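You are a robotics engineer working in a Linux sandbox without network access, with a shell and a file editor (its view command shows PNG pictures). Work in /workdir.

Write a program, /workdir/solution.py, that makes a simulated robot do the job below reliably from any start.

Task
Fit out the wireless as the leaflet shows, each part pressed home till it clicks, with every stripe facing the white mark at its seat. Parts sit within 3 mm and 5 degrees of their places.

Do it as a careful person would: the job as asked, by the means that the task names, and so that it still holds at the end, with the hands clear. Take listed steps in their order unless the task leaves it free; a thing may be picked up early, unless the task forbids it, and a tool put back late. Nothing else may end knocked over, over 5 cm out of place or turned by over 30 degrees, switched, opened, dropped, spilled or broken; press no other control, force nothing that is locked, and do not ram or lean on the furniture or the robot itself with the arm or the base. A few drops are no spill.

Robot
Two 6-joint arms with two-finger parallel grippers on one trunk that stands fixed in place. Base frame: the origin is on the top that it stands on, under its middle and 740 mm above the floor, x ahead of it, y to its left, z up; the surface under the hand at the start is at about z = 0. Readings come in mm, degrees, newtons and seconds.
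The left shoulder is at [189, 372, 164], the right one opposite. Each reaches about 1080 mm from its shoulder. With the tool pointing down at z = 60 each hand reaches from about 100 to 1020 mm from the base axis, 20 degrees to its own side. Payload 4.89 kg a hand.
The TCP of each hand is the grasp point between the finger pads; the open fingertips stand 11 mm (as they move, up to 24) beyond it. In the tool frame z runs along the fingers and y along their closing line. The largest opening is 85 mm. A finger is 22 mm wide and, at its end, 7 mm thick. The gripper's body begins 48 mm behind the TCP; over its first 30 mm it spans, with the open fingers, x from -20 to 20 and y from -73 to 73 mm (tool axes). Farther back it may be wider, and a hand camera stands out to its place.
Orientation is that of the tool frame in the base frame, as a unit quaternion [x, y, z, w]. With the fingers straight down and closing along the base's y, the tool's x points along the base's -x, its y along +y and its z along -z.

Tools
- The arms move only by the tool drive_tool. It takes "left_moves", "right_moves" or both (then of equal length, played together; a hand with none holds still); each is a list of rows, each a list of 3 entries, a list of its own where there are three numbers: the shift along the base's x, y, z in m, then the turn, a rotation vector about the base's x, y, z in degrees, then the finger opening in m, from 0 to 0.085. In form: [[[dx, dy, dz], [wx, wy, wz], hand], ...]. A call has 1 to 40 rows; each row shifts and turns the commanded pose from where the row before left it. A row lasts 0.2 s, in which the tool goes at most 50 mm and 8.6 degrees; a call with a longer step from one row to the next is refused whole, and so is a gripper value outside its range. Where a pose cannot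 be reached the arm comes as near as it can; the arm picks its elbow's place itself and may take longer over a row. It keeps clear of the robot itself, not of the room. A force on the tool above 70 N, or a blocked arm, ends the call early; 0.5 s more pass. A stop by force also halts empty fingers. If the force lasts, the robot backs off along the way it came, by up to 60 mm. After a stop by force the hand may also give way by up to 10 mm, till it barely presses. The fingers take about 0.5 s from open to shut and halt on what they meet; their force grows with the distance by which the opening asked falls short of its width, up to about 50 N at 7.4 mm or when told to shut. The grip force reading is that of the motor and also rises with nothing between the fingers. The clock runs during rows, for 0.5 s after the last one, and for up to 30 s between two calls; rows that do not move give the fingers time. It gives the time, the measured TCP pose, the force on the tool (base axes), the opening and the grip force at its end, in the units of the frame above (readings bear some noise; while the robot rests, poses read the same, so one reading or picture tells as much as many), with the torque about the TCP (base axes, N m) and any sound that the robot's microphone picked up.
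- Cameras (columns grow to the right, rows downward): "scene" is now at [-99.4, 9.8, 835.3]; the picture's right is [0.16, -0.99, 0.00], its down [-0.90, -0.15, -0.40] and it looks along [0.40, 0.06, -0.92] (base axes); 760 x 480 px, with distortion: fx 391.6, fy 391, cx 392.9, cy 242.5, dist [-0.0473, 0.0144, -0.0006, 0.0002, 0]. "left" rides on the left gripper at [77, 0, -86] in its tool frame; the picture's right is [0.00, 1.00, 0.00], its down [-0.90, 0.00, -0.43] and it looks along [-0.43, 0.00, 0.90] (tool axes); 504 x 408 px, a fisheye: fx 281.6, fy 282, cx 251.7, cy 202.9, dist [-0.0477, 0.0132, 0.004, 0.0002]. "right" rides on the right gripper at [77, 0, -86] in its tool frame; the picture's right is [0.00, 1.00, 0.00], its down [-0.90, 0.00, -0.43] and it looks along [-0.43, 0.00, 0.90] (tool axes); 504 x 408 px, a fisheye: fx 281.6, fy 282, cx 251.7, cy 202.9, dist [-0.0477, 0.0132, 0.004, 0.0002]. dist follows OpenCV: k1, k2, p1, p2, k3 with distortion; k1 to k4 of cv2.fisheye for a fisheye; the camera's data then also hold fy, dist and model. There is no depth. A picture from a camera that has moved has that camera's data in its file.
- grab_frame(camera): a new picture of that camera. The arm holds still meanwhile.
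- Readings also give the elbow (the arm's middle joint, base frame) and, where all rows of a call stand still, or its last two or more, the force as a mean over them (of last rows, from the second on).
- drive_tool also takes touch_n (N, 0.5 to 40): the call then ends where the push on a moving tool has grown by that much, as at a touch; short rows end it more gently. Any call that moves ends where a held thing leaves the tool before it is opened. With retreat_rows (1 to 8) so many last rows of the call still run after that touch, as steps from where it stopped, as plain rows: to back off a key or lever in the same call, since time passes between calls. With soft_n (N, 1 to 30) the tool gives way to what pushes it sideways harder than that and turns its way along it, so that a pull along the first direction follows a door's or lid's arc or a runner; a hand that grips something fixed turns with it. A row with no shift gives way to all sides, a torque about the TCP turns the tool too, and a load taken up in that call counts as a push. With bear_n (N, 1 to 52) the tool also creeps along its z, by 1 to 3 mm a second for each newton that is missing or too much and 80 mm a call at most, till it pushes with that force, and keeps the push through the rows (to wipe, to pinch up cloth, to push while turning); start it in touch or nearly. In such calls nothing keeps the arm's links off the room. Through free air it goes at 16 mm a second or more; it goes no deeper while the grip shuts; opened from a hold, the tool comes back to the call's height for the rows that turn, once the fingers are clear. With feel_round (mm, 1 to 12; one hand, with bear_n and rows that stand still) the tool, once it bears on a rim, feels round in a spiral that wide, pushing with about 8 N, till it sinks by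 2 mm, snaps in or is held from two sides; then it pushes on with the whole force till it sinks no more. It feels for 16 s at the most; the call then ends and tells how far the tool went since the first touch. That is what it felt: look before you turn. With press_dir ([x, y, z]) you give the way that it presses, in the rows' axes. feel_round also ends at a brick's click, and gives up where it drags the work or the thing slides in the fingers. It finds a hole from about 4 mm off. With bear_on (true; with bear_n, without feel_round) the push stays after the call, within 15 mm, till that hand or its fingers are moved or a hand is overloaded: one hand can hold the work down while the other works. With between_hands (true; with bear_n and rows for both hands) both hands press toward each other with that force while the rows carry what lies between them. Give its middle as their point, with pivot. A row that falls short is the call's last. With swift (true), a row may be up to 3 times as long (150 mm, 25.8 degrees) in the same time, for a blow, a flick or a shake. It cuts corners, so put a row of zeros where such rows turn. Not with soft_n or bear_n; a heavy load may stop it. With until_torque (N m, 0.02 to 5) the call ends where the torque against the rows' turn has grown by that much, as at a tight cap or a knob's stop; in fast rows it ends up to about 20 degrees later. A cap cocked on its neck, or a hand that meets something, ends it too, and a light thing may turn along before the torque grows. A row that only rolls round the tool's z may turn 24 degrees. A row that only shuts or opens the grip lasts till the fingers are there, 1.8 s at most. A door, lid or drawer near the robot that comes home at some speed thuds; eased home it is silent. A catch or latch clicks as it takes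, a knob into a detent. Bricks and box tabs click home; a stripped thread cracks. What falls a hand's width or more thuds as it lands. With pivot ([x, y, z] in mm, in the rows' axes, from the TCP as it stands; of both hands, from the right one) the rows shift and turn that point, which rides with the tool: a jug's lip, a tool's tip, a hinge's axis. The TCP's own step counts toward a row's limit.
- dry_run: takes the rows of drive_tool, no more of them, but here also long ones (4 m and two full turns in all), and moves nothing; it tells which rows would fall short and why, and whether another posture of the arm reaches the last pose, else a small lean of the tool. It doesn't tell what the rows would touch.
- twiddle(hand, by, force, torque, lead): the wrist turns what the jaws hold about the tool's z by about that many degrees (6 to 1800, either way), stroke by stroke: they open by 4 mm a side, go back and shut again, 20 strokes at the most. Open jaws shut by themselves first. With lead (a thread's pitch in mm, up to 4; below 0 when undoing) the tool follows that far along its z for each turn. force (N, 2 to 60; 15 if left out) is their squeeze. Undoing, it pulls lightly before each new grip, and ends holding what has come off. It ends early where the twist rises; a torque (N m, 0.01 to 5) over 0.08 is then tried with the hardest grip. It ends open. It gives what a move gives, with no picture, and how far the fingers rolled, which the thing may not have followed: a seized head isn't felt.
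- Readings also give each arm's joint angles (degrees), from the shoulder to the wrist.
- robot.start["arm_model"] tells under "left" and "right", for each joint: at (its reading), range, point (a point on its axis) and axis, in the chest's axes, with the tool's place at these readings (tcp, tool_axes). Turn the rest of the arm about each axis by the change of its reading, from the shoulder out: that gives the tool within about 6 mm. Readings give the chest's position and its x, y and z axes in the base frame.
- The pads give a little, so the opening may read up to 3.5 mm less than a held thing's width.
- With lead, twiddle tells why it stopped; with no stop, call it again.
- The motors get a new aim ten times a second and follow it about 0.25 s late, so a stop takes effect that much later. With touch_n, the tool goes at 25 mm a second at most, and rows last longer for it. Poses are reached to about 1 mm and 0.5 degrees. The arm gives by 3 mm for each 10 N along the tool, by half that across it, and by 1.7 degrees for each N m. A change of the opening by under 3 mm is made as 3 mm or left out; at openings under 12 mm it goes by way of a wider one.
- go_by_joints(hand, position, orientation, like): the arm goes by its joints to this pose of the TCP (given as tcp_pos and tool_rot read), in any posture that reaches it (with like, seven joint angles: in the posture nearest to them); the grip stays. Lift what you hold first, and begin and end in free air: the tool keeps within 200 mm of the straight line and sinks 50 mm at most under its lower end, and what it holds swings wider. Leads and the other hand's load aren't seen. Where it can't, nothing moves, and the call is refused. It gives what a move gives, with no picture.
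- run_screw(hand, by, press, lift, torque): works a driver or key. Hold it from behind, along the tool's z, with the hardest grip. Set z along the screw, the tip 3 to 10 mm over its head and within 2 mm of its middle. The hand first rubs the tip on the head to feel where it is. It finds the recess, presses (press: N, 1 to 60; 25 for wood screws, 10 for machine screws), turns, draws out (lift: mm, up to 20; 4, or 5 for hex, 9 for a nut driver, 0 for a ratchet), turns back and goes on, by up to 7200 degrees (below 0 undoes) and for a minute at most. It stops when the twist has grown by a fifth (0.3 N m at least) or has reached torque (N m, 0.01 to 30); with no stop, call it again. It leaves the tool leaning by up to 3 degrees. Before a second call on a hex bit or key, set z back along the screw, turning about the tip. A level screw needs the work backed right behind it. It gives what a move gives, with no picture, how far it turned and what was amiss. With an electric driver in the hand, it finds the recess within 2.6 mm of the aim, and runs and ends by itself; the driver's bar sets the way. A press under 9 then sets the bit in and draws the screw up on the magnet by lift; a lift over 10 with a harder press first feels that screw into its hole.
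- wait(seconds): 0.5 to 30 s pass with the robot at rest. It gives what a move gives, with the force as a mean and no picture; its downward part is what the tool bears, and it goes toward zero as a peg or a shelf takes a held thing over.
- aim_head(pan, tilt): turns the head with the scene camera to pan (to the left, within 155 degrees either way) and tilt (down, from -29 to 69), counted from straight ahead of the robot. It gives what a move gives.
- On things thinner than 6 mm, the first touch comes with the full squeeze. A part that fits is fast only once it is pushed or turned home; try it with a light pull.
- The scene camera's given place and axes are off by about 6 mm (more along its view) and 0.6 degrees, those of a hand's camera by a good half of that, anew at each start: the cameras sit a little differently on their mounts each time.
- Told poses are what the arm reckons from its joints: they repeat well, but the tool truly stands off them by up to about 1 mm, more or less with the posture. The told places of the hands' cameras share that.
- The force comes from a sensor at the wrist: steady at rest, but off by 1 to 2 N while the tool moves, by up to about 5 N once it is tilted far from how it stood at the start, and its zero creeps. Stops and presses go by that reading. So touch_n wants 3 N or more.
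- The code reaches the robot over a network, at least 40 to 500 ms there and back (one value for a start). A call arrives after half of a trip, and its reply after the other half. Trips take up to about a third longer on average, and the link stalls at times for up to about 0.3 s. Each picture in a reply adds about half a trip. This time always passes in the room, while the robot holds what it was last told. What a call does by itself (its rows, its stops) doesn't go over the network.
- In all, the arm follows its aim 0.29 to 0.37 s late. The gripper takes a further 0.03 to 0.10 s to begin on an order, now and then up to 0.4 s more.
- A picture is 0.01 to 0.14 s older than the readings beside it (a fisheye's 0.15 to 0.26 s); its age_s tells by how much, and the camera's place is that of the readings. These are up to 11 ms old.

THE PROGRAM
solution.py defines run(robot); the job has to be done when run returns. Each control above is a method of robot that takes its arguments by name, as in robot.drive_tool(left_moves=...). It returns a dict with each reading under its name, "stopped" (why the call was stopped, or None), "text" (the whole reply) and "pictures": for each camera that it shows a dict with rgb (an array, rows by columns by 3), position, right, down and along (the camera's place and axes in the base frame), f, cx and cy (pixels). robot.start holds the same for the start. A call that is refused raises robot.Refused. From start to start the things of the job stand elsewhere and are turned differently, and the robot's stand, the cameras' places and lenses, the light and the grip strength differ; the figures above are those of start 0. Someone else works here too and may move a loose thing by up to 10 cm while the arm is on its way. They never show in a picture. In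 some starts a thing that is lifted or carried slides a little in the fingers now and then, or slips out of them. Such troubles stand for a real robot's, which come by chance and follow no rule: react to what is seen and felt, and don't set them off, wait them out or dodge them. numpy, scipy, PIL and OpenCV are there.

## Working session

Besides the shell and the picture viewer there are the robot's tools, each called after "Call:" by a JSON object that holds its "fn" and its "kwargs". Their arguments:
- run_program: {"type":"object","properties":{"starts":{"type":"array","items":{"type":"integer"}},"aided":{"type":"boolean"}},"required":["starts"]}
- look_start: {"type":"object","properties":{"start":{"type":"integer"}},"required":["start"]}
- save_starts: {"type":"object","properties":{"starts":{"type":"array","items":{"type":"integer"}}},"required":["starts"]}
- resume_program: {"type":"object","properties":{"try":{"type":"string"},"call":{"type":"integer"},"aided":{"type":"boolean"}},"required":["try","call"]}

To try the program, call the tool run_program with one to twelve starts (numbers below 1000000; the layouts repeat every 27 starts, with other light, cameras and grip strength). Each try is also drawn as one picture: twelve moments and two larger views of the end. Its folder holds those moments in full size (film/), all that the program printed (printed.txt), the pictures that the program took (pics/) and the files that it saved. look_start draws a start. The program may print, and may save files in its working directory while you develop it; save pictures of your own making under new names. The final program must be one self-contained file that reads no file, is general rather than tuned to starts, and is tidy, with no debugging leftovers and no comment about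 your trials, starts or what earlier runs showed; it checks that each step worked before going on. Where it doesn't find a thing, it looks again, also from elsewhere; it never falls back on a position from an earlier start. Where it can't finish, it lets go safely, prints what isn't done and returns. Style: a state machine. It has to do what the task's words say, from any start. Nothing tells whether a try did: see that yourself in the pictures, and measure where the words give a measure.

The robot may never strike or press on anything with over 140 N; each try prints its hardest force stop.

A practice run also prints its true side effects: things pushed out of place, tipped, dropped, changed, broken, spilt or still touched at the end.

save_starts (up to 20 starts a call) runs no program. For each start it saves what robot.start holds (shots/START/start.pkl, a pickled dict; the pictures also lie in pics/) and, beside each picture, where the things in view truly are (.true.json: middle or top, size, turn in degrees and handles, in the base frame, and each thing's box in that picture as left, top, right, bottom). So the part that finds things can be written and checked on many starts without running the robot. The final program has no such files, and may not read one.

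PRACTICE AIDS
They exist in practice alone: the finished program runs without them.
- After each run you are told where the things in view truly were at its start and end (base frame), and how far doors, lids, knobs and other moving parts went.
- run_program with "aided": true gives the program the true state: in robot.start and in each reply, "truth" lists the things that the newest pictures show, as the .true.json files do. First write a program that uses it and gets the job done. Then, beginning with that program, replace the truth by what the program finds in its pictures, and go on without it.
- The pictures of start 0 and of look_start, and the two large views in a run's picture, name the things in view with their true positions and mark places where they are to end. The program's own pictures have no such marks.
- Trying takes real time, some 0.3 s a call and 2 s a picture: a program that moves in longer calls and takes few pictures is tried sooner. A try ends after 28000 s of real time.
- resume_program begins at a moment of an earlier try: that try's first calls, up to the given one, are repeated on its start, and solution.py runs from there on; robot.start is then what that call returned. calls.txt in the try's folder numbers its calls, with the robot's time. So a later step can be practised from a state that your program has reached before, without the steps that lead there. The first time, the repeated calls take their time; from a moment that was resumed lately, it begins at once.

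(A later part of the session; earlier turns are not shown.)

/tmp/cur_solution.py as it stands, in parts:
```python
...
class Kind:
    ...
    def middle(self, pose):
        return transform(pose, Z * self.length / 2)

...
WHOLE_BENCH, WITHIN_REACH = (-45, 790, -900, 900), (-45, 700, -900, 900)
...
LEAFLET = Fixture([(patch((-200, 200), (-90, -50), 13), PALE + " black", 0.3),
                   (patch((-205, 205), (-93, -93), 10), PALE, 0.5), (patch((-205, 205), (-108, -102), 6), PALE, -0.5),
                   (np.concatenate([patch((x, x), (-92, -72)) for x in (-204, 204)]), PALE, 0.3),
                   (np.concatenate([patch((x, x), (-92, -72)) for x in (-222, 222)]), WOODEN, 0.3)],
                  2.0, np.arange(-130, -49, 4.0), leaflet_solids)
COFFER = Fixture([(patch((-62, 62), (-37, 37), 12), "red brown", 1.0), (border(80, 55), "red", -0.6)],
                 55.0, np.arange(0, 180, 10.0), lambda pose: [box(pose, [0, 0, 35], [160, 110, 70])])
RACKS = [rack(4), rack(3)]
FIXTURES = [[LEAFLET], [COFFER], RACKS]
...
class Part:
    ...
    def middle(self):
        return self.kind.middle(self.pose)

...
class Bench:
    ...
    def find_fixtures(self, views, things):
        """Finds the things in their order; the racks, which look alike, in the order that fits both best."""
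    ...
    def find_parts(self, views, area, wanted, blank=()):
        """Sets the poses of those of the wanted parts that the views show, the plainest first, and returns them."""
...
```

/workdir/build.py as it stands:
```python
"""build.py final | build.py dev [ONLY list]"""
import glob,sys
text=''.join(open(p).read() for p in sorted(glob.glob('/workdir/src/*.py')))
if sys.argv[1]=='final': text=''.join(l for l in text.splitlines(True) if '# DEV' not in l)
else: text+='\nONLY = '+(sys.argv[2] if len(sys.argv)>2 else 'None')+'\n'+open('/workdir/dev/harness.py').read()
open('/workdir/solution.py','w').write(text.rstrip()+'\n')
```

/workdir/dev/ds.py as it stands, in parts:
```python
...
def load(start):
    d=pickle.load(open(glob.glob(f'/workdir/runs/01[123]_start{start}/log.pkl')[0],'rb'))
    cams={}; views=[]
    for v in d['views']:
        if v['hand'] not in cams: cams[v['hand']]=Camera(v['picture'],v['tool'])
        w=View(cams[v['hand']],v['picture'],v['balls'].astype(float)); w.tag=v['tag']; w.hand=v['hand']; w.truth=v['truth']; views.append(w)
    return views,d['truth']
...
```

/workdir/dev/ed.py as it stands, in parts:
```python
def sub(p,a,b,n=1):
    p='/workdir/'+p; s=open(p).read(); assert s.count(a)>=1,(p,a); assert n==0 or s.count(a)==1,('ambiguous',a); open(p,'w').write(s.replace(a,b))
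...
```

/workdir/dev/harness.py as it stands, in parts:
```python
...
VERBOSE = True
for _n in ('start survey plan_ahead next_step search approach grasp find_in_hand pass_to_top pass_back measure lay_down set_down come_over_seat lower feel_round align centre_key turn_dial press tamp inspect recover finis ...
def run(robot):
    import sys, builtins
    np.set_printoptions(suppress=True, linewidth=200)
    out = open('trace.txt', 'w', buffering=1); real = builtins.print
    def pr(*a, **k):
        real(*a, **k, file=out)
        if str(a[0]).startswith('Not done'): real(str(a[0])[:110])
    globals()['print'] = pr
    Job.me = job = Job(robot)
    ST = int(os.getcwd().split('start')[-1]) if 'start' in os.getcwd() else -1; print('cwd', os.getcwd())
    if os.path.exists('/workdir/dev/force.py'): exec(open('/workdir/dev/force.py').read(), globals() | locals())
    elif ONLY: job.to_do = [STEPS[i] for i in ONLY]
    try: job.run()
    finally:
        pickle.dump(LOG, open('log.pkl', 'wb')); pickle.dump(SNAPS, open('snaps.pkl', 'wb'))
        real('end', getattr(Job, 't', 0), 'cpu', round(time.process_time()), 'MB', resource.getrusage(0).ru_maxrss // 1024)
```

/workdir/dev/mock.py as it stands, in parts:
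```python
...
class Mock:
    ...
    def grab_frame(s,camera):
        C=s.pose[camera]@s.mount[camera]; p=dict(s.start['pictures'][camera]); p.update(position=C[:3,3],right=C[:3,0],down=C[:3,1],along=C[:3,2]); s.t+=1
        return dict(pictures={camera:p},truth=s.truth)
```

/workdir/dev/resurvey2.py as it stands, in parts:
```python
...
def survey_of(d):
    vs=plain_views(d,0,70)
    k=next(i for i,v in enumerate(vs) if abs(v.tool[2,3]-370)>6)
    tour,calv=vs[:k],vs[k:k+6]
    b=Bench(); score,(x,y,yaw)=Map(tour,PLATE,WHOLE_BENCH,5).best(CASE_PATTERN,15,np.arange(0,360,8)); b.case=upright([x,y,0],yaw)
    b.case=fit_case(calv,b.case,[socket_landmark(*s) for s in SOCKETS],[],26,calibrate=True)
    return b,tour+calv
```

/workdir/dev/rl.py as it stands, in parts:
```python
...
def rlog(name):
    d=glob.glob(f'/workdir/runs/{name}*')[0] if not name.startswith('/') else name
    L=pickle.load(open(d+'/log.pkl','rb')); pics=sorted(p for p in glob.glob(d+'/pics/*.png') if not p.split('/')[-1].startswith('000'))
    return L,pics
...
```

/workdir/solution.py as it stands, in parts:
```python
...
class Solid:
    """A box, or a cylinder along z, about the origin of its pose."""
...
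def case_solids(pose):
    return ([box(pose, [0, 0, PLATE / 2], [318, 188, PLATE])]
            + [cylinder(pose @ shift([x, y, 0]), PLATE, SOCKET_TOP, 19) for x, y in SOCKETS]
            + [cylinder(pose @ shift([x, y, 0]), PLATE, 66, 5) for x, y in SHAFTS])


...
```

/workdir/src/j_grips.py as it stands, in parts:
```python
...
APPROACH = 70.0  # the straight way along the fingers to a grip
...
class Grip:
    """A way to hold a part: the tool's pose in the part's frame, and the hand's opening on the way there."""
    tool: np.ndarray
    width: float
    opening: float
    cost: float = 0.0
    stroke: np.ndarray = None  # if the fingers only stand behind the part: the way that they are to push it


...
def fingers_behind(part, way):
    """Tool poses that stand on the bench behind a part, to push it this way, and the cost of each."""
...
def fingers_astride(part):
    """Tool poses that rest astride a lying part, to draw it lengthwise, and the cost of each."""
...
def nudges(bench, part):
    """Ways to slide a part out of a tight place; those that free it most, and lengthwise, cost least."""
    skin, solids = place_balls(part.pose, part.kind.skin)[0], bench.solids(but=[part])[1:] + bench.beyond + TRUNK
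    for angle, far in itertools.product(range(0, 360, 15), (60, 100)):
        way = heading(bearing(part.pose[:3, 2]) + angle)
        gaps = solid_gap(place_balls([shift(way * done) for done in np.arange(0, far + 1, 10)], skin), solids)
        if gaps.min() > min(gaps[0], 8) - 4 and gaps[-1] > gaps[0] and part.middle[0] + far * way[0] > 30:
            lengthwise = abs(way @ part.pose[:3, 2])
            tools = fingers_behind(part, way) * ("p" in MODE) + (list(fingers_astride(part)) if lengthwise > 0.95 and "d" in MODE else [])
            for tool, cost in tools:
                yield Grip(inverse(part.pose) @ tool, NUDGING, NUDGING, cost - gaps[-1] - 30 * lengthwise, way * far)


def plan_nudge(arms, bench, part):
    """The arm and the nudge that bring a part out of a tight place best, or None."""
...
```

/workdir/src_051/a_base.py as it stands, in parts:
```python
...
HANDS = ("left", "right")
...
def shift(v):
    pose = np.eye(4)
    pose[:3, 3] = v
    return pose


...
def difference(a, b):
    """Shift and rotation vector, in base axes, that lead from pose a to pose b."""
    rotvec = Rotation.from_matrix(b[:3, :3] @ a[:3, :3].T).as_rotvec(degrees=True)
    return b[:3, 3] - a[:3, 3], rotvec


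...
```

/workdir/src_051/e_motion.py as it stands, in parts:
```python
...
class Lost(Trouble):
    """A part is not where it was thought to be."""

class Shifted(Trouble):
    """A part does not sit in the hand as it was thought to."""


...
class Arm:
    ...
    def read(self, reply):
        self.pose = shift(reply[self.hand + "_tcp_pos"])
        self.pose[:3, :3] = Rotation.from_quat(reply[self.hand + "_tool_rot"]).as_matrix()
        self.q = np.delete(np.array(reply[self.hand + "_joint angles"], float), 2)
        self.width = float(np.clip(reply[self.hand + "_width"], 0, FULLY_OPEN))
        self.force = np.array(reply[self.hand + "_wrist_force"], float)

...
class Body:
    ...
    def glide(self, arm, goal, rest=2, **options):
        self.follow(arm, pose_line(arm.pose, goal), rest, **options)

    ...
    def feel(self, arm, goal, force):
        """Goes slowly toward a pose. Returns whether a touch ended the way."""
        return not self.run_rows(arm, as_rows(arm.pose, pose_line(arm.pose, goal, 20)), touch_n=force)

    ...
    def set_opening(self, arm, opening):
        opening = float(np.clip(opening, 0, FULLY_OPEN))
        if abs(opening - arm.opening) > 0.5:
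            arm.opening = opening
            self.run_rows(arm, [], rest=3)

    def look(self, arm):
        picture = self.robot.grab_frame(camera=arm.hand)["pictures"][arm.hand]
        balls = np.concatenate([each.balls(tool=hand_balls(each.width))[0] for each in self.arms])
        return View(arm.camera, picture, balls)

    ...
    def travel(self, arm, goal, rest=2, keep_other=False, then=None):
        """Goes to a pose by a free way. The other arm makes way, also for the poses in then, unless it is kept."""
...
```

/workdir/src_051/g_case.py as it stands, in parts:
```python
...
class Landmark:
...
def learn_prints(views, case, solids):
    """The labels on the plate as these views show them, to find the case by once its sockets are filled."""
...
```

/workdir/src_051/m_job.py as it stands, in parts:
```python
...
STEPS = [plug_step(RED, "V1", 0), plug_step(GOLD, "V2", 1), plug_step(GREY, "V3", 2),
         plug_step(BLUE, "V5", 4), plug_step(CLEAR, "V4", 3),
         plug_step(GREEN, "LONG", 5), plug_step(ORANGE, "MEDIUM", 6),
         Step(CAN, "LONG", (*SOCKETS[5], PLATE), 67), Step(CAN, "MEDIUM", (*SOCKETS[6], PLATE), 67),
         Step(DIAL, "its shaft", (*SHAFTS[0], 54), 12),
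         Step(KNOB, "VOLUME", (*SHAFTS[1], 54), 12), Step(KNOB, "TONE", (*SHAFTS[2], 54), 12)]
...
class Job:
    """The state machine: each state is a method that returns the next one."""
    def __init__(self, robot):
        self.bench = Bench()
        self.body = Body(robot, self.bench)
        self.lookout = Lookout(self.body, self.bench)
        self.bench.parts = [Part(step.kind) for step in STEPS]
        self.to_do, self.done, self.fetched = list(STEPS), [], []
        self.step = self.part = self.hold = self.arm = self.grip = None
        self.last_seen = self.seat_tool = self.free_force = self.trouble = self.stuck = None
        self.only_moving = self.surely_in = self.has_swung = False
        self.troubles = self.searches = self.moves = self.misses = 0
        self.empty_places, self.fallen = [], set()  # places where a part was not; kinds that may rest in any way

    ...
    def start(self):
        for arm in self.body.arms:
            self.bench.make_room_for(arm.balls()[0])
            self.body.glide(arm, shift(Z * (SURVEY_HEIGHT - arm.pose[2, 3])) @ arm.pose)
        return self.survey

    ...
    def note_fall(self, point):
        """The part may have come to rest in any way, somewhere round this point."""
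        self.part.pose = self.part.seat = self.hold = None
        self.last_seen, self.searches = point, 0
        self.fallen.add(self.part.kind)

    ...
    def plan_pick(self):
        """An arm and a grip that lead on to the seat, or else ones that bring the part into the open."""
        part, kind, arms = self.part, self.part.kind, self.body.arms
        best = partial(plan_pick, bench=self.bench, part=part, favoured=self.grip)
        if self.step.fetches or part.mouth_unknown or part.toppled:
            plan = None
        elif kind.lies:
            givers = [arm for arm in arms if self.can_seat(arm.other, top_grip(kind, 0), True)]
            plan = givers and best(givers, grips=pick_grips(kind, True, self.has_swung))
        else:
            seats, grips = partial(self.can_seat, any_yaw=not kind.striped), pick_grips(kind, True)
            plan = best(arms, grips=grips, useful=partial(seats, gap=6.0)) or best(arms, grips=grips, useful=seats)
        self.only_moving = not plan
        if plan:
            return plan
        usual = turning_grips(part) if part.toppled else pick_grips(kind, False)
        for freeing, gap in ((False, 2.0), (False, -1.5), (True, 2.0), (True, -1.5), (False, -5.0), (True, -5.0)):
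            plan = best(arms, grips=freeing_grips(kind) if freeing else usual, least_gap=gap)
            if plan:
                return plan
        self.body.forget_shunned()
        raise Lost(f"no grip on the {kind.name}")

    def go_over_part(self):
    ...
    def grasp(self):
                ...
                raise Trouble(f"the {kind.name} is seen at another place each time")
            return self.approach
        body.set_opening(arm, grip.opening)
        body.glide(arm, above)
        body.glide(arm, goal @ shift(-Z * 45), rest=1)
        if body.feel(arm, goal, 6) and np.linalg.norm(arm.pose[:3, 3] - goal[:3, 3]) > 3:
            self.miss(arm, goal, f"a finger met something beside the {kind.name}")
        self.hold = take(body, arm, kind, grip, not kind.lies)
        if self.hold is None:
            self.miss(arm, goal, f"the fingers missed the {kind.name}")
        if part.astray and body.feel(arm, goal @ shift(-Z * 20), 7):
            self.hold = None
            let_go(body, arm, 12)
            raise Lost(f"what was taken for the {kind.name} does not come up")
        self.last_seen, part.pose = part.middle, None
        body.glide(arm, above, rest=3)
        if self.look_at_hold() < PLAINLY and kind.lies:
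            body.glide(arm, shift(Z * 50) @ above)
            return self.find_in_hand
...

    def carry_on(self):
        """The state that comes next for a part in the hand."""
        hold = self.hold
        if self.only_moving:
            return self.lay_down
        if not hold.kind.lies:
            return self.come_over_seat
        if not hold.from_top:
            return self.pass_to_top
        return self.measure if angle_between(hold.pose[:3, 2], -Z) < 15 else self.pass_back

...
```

```bash
cd /workdir && python3 - <<'E'
exec(open('dev/ed.py').read())
sub('src/j_grips.py','''            tools = fingers_behind(part, way) * ("p" in MODE) + (list(fingers_astride(part)) if lengthwise > 0.95 and "d" in MODE else [])
            for tool, cost in tools:
''','''            for tool, cost in [*fingers_behind(part, way), *(fingers_astride(part) if lengthwise > 0.98 else ())]:
''')
sub('src/j_grips.py','''    stroke: np.ndarray = None  # if the fingers only stand behind the part: the way that they are to push it
''','''    stroke: np.ndarray = None  # if the fingers only touch the part: the way that they are to slide it
''')
sub('src/e_motion.py','''class Shifted(Trouble):''','''class Wedged(Trouble):
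    """A part lies where no hand can grip it."""


class Shifted(Trouble):''')
sub('src/m_job.py','''        raise Lost(f"no grip on the {kind.name}")
''','''        self.gripless += 1
        raise (Lost if self.gripless % 2 else Wedged)(f"no grip on the {kind.name}")  # first it is looked at anew
''')
sub('src/m_job.py','self.troubles = self.searches = self.moves = self.misses = 0','self.troubles = self.searches = self.moves = self.misses = self.gripless = 0',0)
sub('src/m_job.py','''    def carry_on(self):''','''    def nudge(self):
        """Slides a part on which there is no grip toward open wood, with the fingertips."""
        body, part = self.body, self.part
        plan = plan_nudge(body.arms, self.bench, part)
        if not plan:
            raise Lost(f"no room to slide the {part.kind.name} out")
        arm, nudge = plan
        goal = part.pose @ nudge.tool
        body.set_opening(arm, nudge.opening)
        body.travel(arm, goal @ shift(-Z * APPROACH), then=np.array([goal, shift(nudge.stroke) @ goal]))
        body.glide(arm, goal @ shift(-Z * 25), rest=1)
        body.feel(arm, goal @ shift(Z * 4), 4)
        print('  nudge', nudge.stroke, difference(goal, arm.pose)[0], arm.force, goal[:3, 1:].T.round(2).tolist())  # DEV
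        if np.linalg.norm(difference(arm.pose, goal)[0]) < 10:
            body.feel(arm, shift(nudge.stroke) @ arm.pose, 12)
        print('  nudged', difference(goal, arm.pose)[0], arm.force, body.stopped)  # DEV
        self.note_fall(part.middle + difference(goal, arm.pose)[0] * [1, 1, 0])
        body.glide(arm, arm.pose @ shift(-Z * APPROACH))
        return self.approach

    def carry_on(self):''')
sub('src/m_job.py','''        if self.hold is None:
            return self.approach
        if isinstance(self.trouble, Shifted)''','''        if self.hold is None:
            return self.nudge if isinstance(self.trouble, Wedged) else self.approach
        if isinstance(self.trouble, Shifted)''')
sub('dev/harness.py',"approach grasp find_in_hand","approach grasp nudge find_in_hand")
sub('dev/harness.py',"    Job.me = job = Job(robot)\n","""    if not all(h in robot.start.get('pictures', {}) for h in HANDS):
        pics = {h: robot.grab_frame(camera=h)['pictures'][h] for h in HANDS}; robot.start.update(robot.wait(seconds=0.5)); robot.start['pictures'] = pics
    Job.me = job = Job(robot)
""")
E
grep -n "def difference" -A5 src/a_base.py; grep -n "def calibrate" -A22 src/k_lookout.py
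cat > /tmp/state.py <<'E'
exec(open('/workdir/dev/resurvey2.py').read())
d='/workdir/runs/054_start275'
b,views=survey_of(d); b.parts=[Part(s.kind) for s in STEPS]
b.find_fixtures(views,FIXTURES); b.find_parts(views,WITHIN_REACH,b.parts)
print(b.case[:2,3],b.right,b.left,b.back,b.edges,[(p.kind.name,None if p.pose is None else p.middle.round()) for p in b.parts])
pickle.dump(dict(case=b.case,room=(b.right,b.left,b.back),edges=b.edges,beyond=[(s.pose,s.half) for s in b.beyond],fixtures=[b.fixtures.get(t) for t in (LEAFLET,COFFER,*RACKS)],parts=[p.pose for p in b.parts],corr={v.hand:v.camera.correction for v in views}),open('/workdir/dev/state275.pkl','wb'))
pics=sorted(p.split('/')[-1] for p in glob.glob(d+'/pics/*.png') if not p.split('/')[-1].startswith('000'))
g=[l for l in open(d+'/calls.txt') if 'grab_frame' in l]; print(len(pics),len(g)); i=pics.index('470_right.png'); print(g[i-2:i+2])
E
python3 /tmp/state.py
```

```text
90:def difference(a, b):
91-    """Shift and rotation vector, in base axes, that lead from pose a to pose b."""
92-    rotvec = Rotation.from_matrix(b[:3, :3] @ a[:3, :3].T).as_rotvec(degrees=True)
93-    return b[:3, 3] - a[:3, 3], rotvec
94-
95-
64:    def calibrate(self):
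65-        """Has each camera look at the sockets, turned three ways, and corrects its seat. Returns the views."""
66-        body, bench, views = self.body, self.bench, []
67-        for arm in body.arms:
68-            goals = first(60, body.viewpoints([arm], bench.case[:3, 3] + 60 * Z, [250], FROM_ABOVE, FROM_ABOVE_COSTS))
69-            for roll in (0, -120, 120):
70-                goals.sort(key=lambda goal: abs(arm.reach(goal[1])[0, 5] - roll)
71-                           + 2 * angle_between(goal[1][:3, :3] @ arm.camera.line_of_sight, -Z))
72-                views.append(body.look(body.travel_to_any(goals, rest=3)))
73-        case = fit_case(views, bench.case, [socket_landmark(*socket) for socket in SOCKETS], [], 26, calibrate=True)
74-        if case is None:
75-            raise Trouble("the sockets were not made out")
76-        bench.case, self.prints = case, learn_prints(views, case, case_solids(case)[1:])
77-        return views
78-
79-    def landmarks(self):
80-        """What can be seen of the case's marks, and what may stand in front of them."""
81-        bench = self.bench
82-        seated = [part for part in bench.parts if part.seat is not None]
83-        free = [socket for socket in SOCKETS if not any(np.allclose(part.seat[:2, 3], socket) for part in seated)]
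84-        solids = [solid for part in seated for solid in part.kind.solids(bench.case @ part.seat)]
85-        solids += [box(bench.case, [x, y, PLATE + 6], [28, 28, 12]) for x, y in SOCKETS]
86-        return self.prints + [socket_landmark(*socket) for socket in free], solids
[252.96  49.58] -646.0 710.0 680.0 (np.float64(-646.0), np.float64(710.0)) [('red valve', array([335., 261.,  15.])), ('gold valve', array([283., 182.,  15.])), ('grey valve', array([330., 468.,  18.])), ('blue valve', array([ 368., -144.,   17.])), ('clear valve', array([ 440., -179.,   19.])), ('green coil', array([431., 353.,  16.])), ('orange coil', array([ 199., -412.,   15.])), ('can', array([ 301., -193.,   21.])), ('can', array([146., 532.,  21.])), ('dial', array([ 364., -308.,   11.])), ('knob', array([ 456., -382.,    9.])), ('knob', array([ 93., 254.,   9.]))]
220 220
['415 876.2 s grab_frame\n', '418 882.4 s grab_frame\n', '420 884.9 s grab_frame\n', '423 888.2 s grab_frame\n']
```

```bash
cd /workdir && grep -n "class Landmark" -B1 -A10 src/g_case.py; cat >> /tmp/state.py <<'E'
s=pickle.load(open('/workdir/dev/state275.pkl','rb'))
pr=learn_prints(views[-6:],b.case,case_solids(b.case)[1:]); print(len(pr),type(pr[0]))
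s['prints']=[dict(vars(p)) for p in pr]; pickle.dump(s,open('/workdir/dev/state275.pkl','wb'))
E
python3 /tmp/state.py | tail -1
cat > dev/force_275.txt <<'E'
s = pickle.load(open('/workdir/dev/state275.pkl', 'rb')); b = job.bench
b.unexplored = []; b.case = s['case']; b.right, b.left, b.back = s['room']; b.edges = s['edges']; b.beyond = [Solid(*x) for x in s['beyond']]
b.fixtures = {t: p for t, p in zip((LEAFLET, COFFER, *RACKS), s['fixtures']) if p is not None}
for i, (p, pose) in enumerate(zip(b.parts, s['parts'])):
    if i < 6: p.seat = STEPS[i].seat
    else: p.pose = pose
for a in job.body.arms: a.camera.correction = s['corr'][a.hand]; a.opening = a.width
job.lookout.prints = [Landmark(**p) for p in s['prints']]
job.done, job.to_do = list(STEPS[:6]), [STEPS[6]]
def start(self): return self.plan_ahead
Job.start = start
_fin = Job.finish
def fin(self, _fin=_fin):
    self.done += STEPS[7:]; return _fin(self)
Job.finish = fin
E
cp dev/force_275.txt dev/force.py; python3 build.py dev
```

```text
17-@dataclass
18:class Landmark:
19-    centre: np.ndarray
20-    image: np.ndarray
21-
22-    def points(self, reach=0.0):
23-        half_y, half_x = (np.array(self.image.shape) - 1) / 2 * GRAIN + reach
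24-        return self.centre + grid(np.arange(-half_x, half_x + 0.1, GRAIN), np.arange(-half_y, half_y + 0.1, GRAIN))
25-
26-    def in_sight(self, view, case, solids):
27-        points = transform(case, self.points()[::6, ::6].reshape(-1, 3))
28-        steep = angle_between(view.eye - points.mean(0), Z) < 52
11 <class '__main__.Landmark'>
```

Call:
{"fn": "resume_program", "kwargs": {"try": "054_start275", "call": 418, "aided": true}}

```text
start 275: the program ran to its end; ended at 1404 s after 191 calls; force stops 0; side effects: none; picture: runs/057_start275/film.png
truly, at the start (base frame, mm): wireless case middle [253.0, 50.0, 33.0], turned 15.0 degrees; red valve middle [335.0, 261.0, 15.0], turned 72.0 degrees; gold valve middle [281.0, 183.0, 15.0], turned -77.0 degrees; grey valve middle [329.0, 468.0, 18.0], turned -47.0 degrees; clear valve middle [441.0, -178.0, 19.0], turned 9.0 degrees; blue valve middle [367.0, -142.0, 17.0], turned -4.0 degrees; green coil middle [431.0, 354.0, 16.0], turned 21.0 degrees; screening can middle [142.0, 531.0, 22.0], turned 52.0 degrees; orange coil middle [198.0, -411.0, 15.0], turned 96.0 degrees; screening can middle [301.0, -194.0, 22.0], turned 89.0 degrees; fluted knob middle [93.0, 255.0, 9.0], turned -173.0 degrees; fluted knob middle [456.0, -381.0, 9.0], turned -22.0 degrees; tuning dial middle [363.0, -307.0, 11.0], turned -105.0 degrees; coffer lid middle [595.0, -425.0, 59.0], turned to -0.0 degrees (shut 0.0, open 100.0); spares coffer middle [596.0, -425.0, 28.0], turned -84.0 degrees; wireless leaflet middle [582.0, 9.0, 133.0], turned -90.0 degrees
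truly, at the end (base frame, mm): wireless case middle [253.0, 50.0, 33.0], turned 15.0 degrees; red valve middle [123.0, 69.0, 97.0], turned 15.0 degrees; gold valve middle [181.0, 85.0, 101.0], turned 16.0 degrees; grey valve middle [239.0, 101.0, 104.0], turned 15.0 degrees; clear valve middle [297.0, 116.0, 107.0], turned 15.0 degrees; blue valve middle [355.0, 132.0, 102.0], turned 16.0 degrees; green coil middle [148.0, -20.0, 84.0], turned 16.0 degrees; screening can middle [142.0, 531.0, 22.0], turned 52.0 degrees; orange coil middle [100.0, -531.0, 15.0], turned -59.0 degrees; screening can middle [301.0, -194.0, 22.0], turned 89.0 degrees; fluted knob middle [93.0, 255.0, 9.0], turned -173.0 degrees; fluted knob middle [456.0, -381.0, 9.0], turned -22.0 degrees; tuning dial middle [363.0, -307.0, 11.0], turned -105.0 degrees; short valve rack middle [216.0, -265.0, 11.0], turned -90.0 degrees; stall preserve middle [441.0, 926.0, 53.0], turned -91.0 degrees
truly, parts that move: coffer lid turns from 0 (shut) to 100 (open) degrees: -0 at the start, -0 to -0 on the way, -0 at the end
Not done: orange coil at MEDIUM
end 1404.0 cpu 175 MB 259
```

```bash
cd /workdir; d=$(ls -d runs/057*); echo $d; cut -c1-200 $d/trace.txt | head -90
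```

```text
runs/057_start275
cwd /workdir/runs/057_start275
[0s cpu1 #0] plan_ahead 
[0s cpu1 #0] next_step orange coil
[0s cpu1 #0] approach 
approach: no grip on the orange coil
[888s cpu10 #2] recover 
[897s cpu10 #2] approach 
[897s cpu10 #2] search 
[902s cpu10 #3] approach 
[902s cpu10 #3] search 
fallen [ 123. -506.   16.] -> [ 123. -506.   16.] 0.74 2
[962s cpu27 #18] approach 
approach: no grip on the orange coil
[962s cpu35 #18] recover 
[972s cpu35 #18] nudge 
   SHORT right hand out of reach, approached as far as the arm can: row 1 (row 1: the arm would meet the robot's body; short by 6.0 mm and 0.0 degrees) [-54. -30.   0. 108.  78.  90.  64.] [-20.   4. 
  nudge [88.81078967 45.96350332  0.        ] [1.39950604 0.35471407 0.87221709] [-0.7  0.8  3.3] [[-0.46, 0.89, -0.0], [-0.79, -0.41, -0.45], [164.4, -484.45, 47.73]]
  nudged [90.69950604 46.85471407  0.77221709] [-0.4  0.6  3.1] None
[990s cpu38 #18] approach 
[990s cpu38 #18] search 
fallen [ 123. -506.   15.] -> [ 123. -505.   16.] 0.7 3
[1015s cpu41 #24] approach 
approach: no grip on the orange coil
[1015s cpu52 #24] recover 
[1030s cpu52 #24] approach 
[1030s cpu52 #24] search 
fallen [ 124. -501.   30.] -> [ 123. -505.   17.] 0.71 4
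[1090s cpu65 #39] approach 
approach: no grip on the orange coil
[1090s cpu76 #39] recover 
[1104s cpu76 #39] nudge 
  nudge [-43.95221675 -40.8436365    0.        ] [-2.63595763  0.28619682 -2.63148687] [-1.2  1.3  1.7] [[-0.59, 0.63, 0.51], [-0.64, 0.02, -0.77], [185.94, -472.19, 34.43]]
   SHORT right hand out of reach, approached as far as the arm can: row 2 (row 2: the arm would meet the robot's body; short by 14.0 mm and 0.0 degrees) [ 52.   2.   0.  93.  85.  96. -32.] [-51. -14.
  nudged [-36.83595763 -31.51380318  -3.23148687] [-0.8  0.6  1.5] None
[1118s cpu81 #39] approach 
[1118s cpu81 #39] search 
fallen [ 100. -533.   15.] -> [ 100. -532.   16.] 0.79 1
[1143s cpu84 #44] approach 
approach: no grip on the orange coil
[1143s cpu92 #44] recover 
[1154s cpu92 #44] approach 
[1154s cpu92 #44] search 
fallen [  99. -532.   14.] -> [ 100. -532.   16.] 0.79 1
[1222s cpu110 #58] approach 
approach: no grip on the orange coil
[1222s cpu117 #58] recover 
[1235s cpu117 #58] nudge 
nudge: no room to slide the orange coil out
[1235s cpu121 #58] recover 
[1241s cpu121 #58] approach 
[1241s cpu121 #58] search 
fallen [ 100. -532.   15.] -> [ 100. -532.   16.] 0.76 2
[1266s cpu124 #63] approach 
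approach: no grip on the orange coil
[1266s cpu131 #63] recover 
[1277s cpu131 #63] approach 
[1277s cpu131 #63] search 
   SHORT right hand out of reach, approached as far as the arm can: row 21 (row 21: the arm would meet the robot's body; short by 3.0 mm and 1.0 degrees) [-56. -21.   0. 104.  82.  90.  65.] [-12. -22
fallen [ 101. -533.   17.] -> [ 100. -532.   16.] 0.8 1
[1346s cpu149 #77] approach 
approach: no grip on the orange coil
[1346s cpu158 #77] recover 
[1358s cpu158 #77] nudge 
nudge: no room to slide the orange coil out
[1358s cpu162 #77] recover 
[1363s cpu162 #77] approach 
[1363s cpu162 #77] search 
fallen [ 100. -532.   15.] -> [ 100. -532.   16.] 0.76 2
[1388s cpu166 #82] approach 
approach: no grip on the orange coil
[1388s cpu175 #82] recover 
[1400s cpu175 #82] next_step 
[1400s cpu175 #82] finish 
Not done: orange coil at MEDIUM
```

```bash
cd /workdir; cp final_051.py solution.py; mv dev/force.py /tmp/force.py; grep -n "SHORT" runs/057_start275/trace.txt | cut -c1-330; grep -n "def fingers_behind" -A48 src/j_grips.py; ls runs/057_start275/pics | grep png | head -30 | tr '\n' ' '
```

```text
16:   SHORT right hand out of reach, approached as far as the arm can: row 1 (row 1: the arm would meet the robot's body; short by 6.0 mm and 0.0 degrees) [-54. -30.   0. 108.  78.  90.  64.] [-20.   4.   0. 149. 100. 131. -26.] [326.3, 560.1, 369.9] [165.8, -484.1, 48.6]
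33:   SHORT right hand out of reach, approached as far as the arm can: row 2 (row 2: the arm would meet the robot's body; short by 14.0 mm and 0.0 degrees) [ 52.   2.   0.  93.  85.  96. -32.] [-51. -14.   0. 156. 114. 119. -94.] [258.0, -8.9, 300.8] [149.1, -503.7, 31.2]
58:   SHORT right hand out of reach, approached as far as the arm can: row 21 (row 21: the arm would meet the robot's body; short by 3.0 mm and 1.0 degrees) [-56. -21.   0. 104.  82.  90.  65.] [-12. -22.   0. 152.  99. 125. -60.] [360.2, 620.4, 369.4] [183.1, -450.4, 86.4]
145:def fingers_behind(part, way):
146-    """Tool poses that stand on the bench behind a part, to push it this way, and the cost of each."""
147-    skin = place_balls(part.pose, part.kind.skin)[0, :, :3]
148-    slants = np.concatenate([[-Z]] + [leaning(lean, range(0, 360, 45)) for lean in (20, 40)])
149-    tools = np.array([frame(0 * Z, slant, heading(roll)) for slant in slants for roll in range(0, 360, 45)])
150-    tools = tools @ shift(-Z * fingertip(NUDGING))
151-    tools[:, 2, 3] += skin[:, 2].min() + 6 - bounds(place_balls(tools, hand_balls(NUDGING)))[0][:, 2]
152-    behind = upright(part.middle * [1, 1, 0] + way * (np.min((skin - part.middle) @ way) - 22), bearing(way))
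153-    return [(tool, 2 * abs(aside)) for aside in (0, -7, 7, -14, 14) for tool in behind @ shift(Y * aside) @ tools]
154-
155-
156-def fingers_astride(part):
157-    """Tool poses that rest astride a lying part, to draw it lengthwise, and the cost of each."""
158-    kind = part.kind
159-    heights = np.linspace(24 if kind.plugs else 10, min(kind.crown, kind.hold) - 10, 4)
160-    for height, x, pitch in itertools.product(heights, (Z, -Z), range(-60, 61, 15)):
161-        rise = np.sqrt(kind.radius_at(height) ** 2 - NUDGING ** 2 / 4) + 11 * np.sin(np.radians(abs(pitch)))
162-        tips = part.pose @ frame(Z * height + X * rise, -X, x) @ turn(Y * pitch)
163-        yield tips @ shift(-Z * fingertip(NUDGING)), 0.2 * abs(pitch)
164-
165-
166-def nudges(bench, part):
167-    """Ways to slide a part out of a tight place; those that free it most, and lengthwise, cost least."""
168-    skin, solids = place_balls(part.pose, part.kind.skin)[0], bench.solids(but=[part])[1:] + bench.beyond + TRUNK
169-    for angle, far in itertools.product(range(0, 360, 15), (60, 100)):
170-        way = heading(bearing(part.pose[:3, 2]) + angle)
171-        gaps = solid_gap(place_balls([shift(way * done) for done in np.arange(0, far + 1, 10)], skin), solids)
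172-        if gaps.min() > min(gaps[0], 8) - 4 and gaps[-1] > gaps[0] and part.middle[0] + far * way[0] > 30:
173-            lengthwise = abs(way @ part.pose[:3, 2])
174-            for tool, cost in [*fingers_behind(part, way), *(fingers_astride(part) if lengthwise > 0.98 else ())]:
175-                yield Grip(inverse(part.pose) @ tool, NUDGING, NUDGING, cost - gaps[-1] - 30 * lengthwise, way * far)
176-
177-
178-def plan_nudge(arms, bench, part):
179-    """The arm and the nudge that bring a part out of a tight place best, or None."""
180-    solids, options = bench.solids(but=[part]), list(nudges(bench, part))
181-
182-    def goes_through(arm, nudge):
183-        tools = np.array([shift(share * nudge.stroke) for share in np.linspace(0, 1, 9)]) @ part.pose @ nudge.tool
184-        q = arm.reach(np.concatenate([tools, tools[-1:] @ shift(-Z * APPROACH)]))
185-        return arm.fits(q, solids, 1.0, hand_balls(NUDGING)).all()
186-
187-    return plan_pick(arms, bench, part, options, goes_through) if options else None
188-
189-
190-def seat_costs(arm, bench, tools, width, hover, least_gap):
191-    """The cost of each of the tool poses over a seat; infinite where the arm can't come down to it from the hover."""
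192-    solids, hand = bench.solids(), hand_balls(width + RELEASE)
193-    q = [arm.reach(shift(Z * height) @ tools) for height in (0, hover / 3, hover)]
469_right.png 470_left.png 471_right.png 474_right.png 476_right.png 479_right.png 480_left.png 481_right.png 483_left.png 486_left.png 488_right.png 490_right.png 492_left.png 494_left.png 496_left.png 498_right.png 500_right.png 502_left.png 504_right.png 507_right.png 509_right.png 518_right.png 520_right.png 522_right.png 524_right.png 527_right.png 529_right.png 531_left.png 532_right.png 534_right.png 
```

```bash
cd /workdir && cmp solution.py final_051.py && echo same && ls dev/force.py 2>&1; ls; ls src src_051; wc -l solution.py; diff -r src src_051 | head -300
```

```text
same
ls: cannot access 'dev/force.py': No such file or directory
__pycache__
build.py
dev
final_037.py
final_046.py
final_051.py
mont.py
pics
runs
shots
solution.py
src
src_051
start0
v
src:
a_base.py
c_arm.py
d_camera.py
e_motion.py
f_sight.py
g_case.py
h_parts.py
i_bench.py
ia_fallen.py
j_grips.py
k_lookout.py
l_hands.py
m_job.py

src_051:
a_base.py
c_arm.py
d_camera.py
e_motion.py
f_sight.py
g_case.py
h_parts.py
i_bench.py
ia_fallen.py
j_grips.py
k_lookout.py
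l_hands.py
m_job.py
2874 solution.py
diff -r src/e_motion.py src_051/e_motion.py
13,16d12
< class Wedged(Trouble):
<     """A part lies where no hand can grip it."""
< 
< 
diff -r src/j_grips.py src_051/j_grips.py
7d6
< NUDGING = 14.0  # the opening with which the fingers slide a part along the bench
18d16
<     stroke: np.ndarray = None  # if the fingers only touch the part: the way that they are to slide it
143,187d140
< 
< 
< def fingers_behind(part, way):
<     """Tool poses that stand on the bench behind a part, to push it this way, and the cost of each."""
<     skin = place_balls(part.pose, part.kind.skin)[0, :, :3]
<     slants = np.concatenate([[-Z]] + [leaning(lean, range(0, 360, 45)) for lean in (20, 40)])
<     tools = np.array([frame(0 * Z, slant, heading(roll)) for slant in slants for roll in range(0, 360, 45)])
<     tools = tools @ shift(-Z * fingertip(NUDGING))
<     tools[:, 2, 3] += skin[:, 2].min() + 6 - bounds(place_balls(tools, hand_balls(NUDGING)))[0][:, 2]
<     behind = upright(part.middle * [1, 1, 0] + way * (np.min((skin - part.middle) @ way) - 22), bearing(way))
<     return [(tool, 2 * abs(aside)) for aside in (0, -7, 7, -14, 14) for tool in behind @ shift(Y * aside) @ tools]
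< 
< 
< def fingers_astride(part):
<     """Tool poses that rest astride a lying part, to draw it lengthwise, and the cost of each."""
<     kind = part.kind
<     heights = np.linspace(24 if kind.plugs else 10, min(kind.crown, kind.hold) - 10, 4)
<     for height, x, pitch in itertools.product(heights, (Z, -Z), range(-60, 61, 15)):
<         rise = np.sqrt(kind.radius_at(height) ** 2 - NUDGING ** 2 / 4) + 11 * np.sin(np.radians(abs(pitch)))
<         tips = part.pose @ frame(Z * height + X * rise, -X, x) @ turn(Y * pitch)
<         yield tips @ shift(-Z * fingertip(NUDGING)), 0.2 * abs(pitch)
< 
< 
< def nudges(bench, part):
<     """Ways to slide a part out of a tight place; those that free it most, and lengthwise, cost least."""
<     skin, solids = place_balls(part.pose, part.kind.skin)[0], bench.solids(but=[part])[1:] + bench.beyond + TRUNK
<     for angle, far in itertools.product(range(0, 360, 15), (60, 100)):
<         way = heading(bearing(part.pose[:3, 2]) + angle)
<         gaps = solid_gap(place_balls([shift(way * done) for done in np.arange(0, far + 1, 10)], skin), solids)
<         if gaps.min() > min(gaps[0], 8) - 4 and gaps[-1] > gaps[0] and part.middle[0] + far * way[0] > 30:
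<             lengthwise = abs(way @ part.pose[:3, 2])
<             for tool, cost in [*fingers_behind(part, way), *(fingers_astride(part) if lengthwise > 0.98 else ())]:
<                 yield Grip(inverse(part.pose) @ tool, NUDGING, NUDGING, cost - gaps[-1] - 30 * lengthwise, way * far)
< 
< 
< def plan_nudge(arms, bench, part):
<     """The arm and the nudge that bring a part out of a tight place best, or None."""
<     solids, options = bench.solids(but=[part]), list(nudges(bench, part))
< 
<     def goes_through(arm, nudge):
<         tools = np.array([shift(share * nudge.stroke) for share in np.linspace(0, 1, 9)]) @ part.pose @ nudge.tool
<         q = arm.reach(np.concatenate([tools, tools[-1:] @ shift(-Z * APPROACH)]))
<         return arm.fits(q, solids, 1.0, hand_balls(NUDGING)).all()
< 
<     return plan_pick(arms, bench, part, options, goes_through) if options else None
diff -r src/m_job.py src_051/m_job.py
49c49
<         self.troubles = self.searches = self.moves = self.misses = self.gripless = 0
---
>         self.troubles = self.searches = self.moves = self.misses = 0
105c105
<         self.troubles = self.searches = self.moves = self.misses = self.gripless = 0
---
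>         self.troubles = self.searches = self.moves = self.misses = 0
200,201c200
<         self.gripless += 1
<         raise (Lost if self.gripless % 2 else Wedged)(f"no grip on the {kind.name}")  # first it is looked at anew
---
>         raise Lost(f"no grip on the {kind.name}")
266,285d264
<     def nudge(self):
<         """Slides a part on which there is no grip toward open wood, with the fingertips."""
<         body, part = self.body, self.part
<         plan = plan_nudge(body.arms, self.bench, part)
<         if not plan:
<             raise Lost(f"no room to slide the {part.kind.name} out")
<         arm, nudge = plan
<         goal = part.pose @ nudge.tool
<         body.set_opening(arm, nudge.opening)
<         body.travel(arm, goal @ shift(-Z * APPROACH), then=np.array([goal, shift(nudge.stroke) @ goal]))
<         body.glide(arm, goal @ shift(-Z * 25), rest=1)
<         body.feel(arm, goal @ shift(Z * 4), 4)
<         print('  nudge', nudge.stroke, difference(goal, arm.pose)[0], arm.force, goal[:3, 1:].T.round(2).tolist())  # DEV
<         if np.linalg.norm(difference(arm.pose, goal)[0]) < 10:
<             body.feel(arm, shift(nudge.stroke) @ arm.pose, 12)
<         print('  nudged', difference(goal, arm.pose)[0], arm.force, body.stopped)  # DEV
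<         self.note_fall(part.middle + difference(goal, arm.pose)[0] * [1, 1, 0])
<         body.glide(arm, arm.pose @ shift(-Z * APPROACH))
<         return self.approach
< 
582c561
<             return self.nudge if isinstance(self.trouble, Wedged) else self.approach
---
>             return self.approach
```

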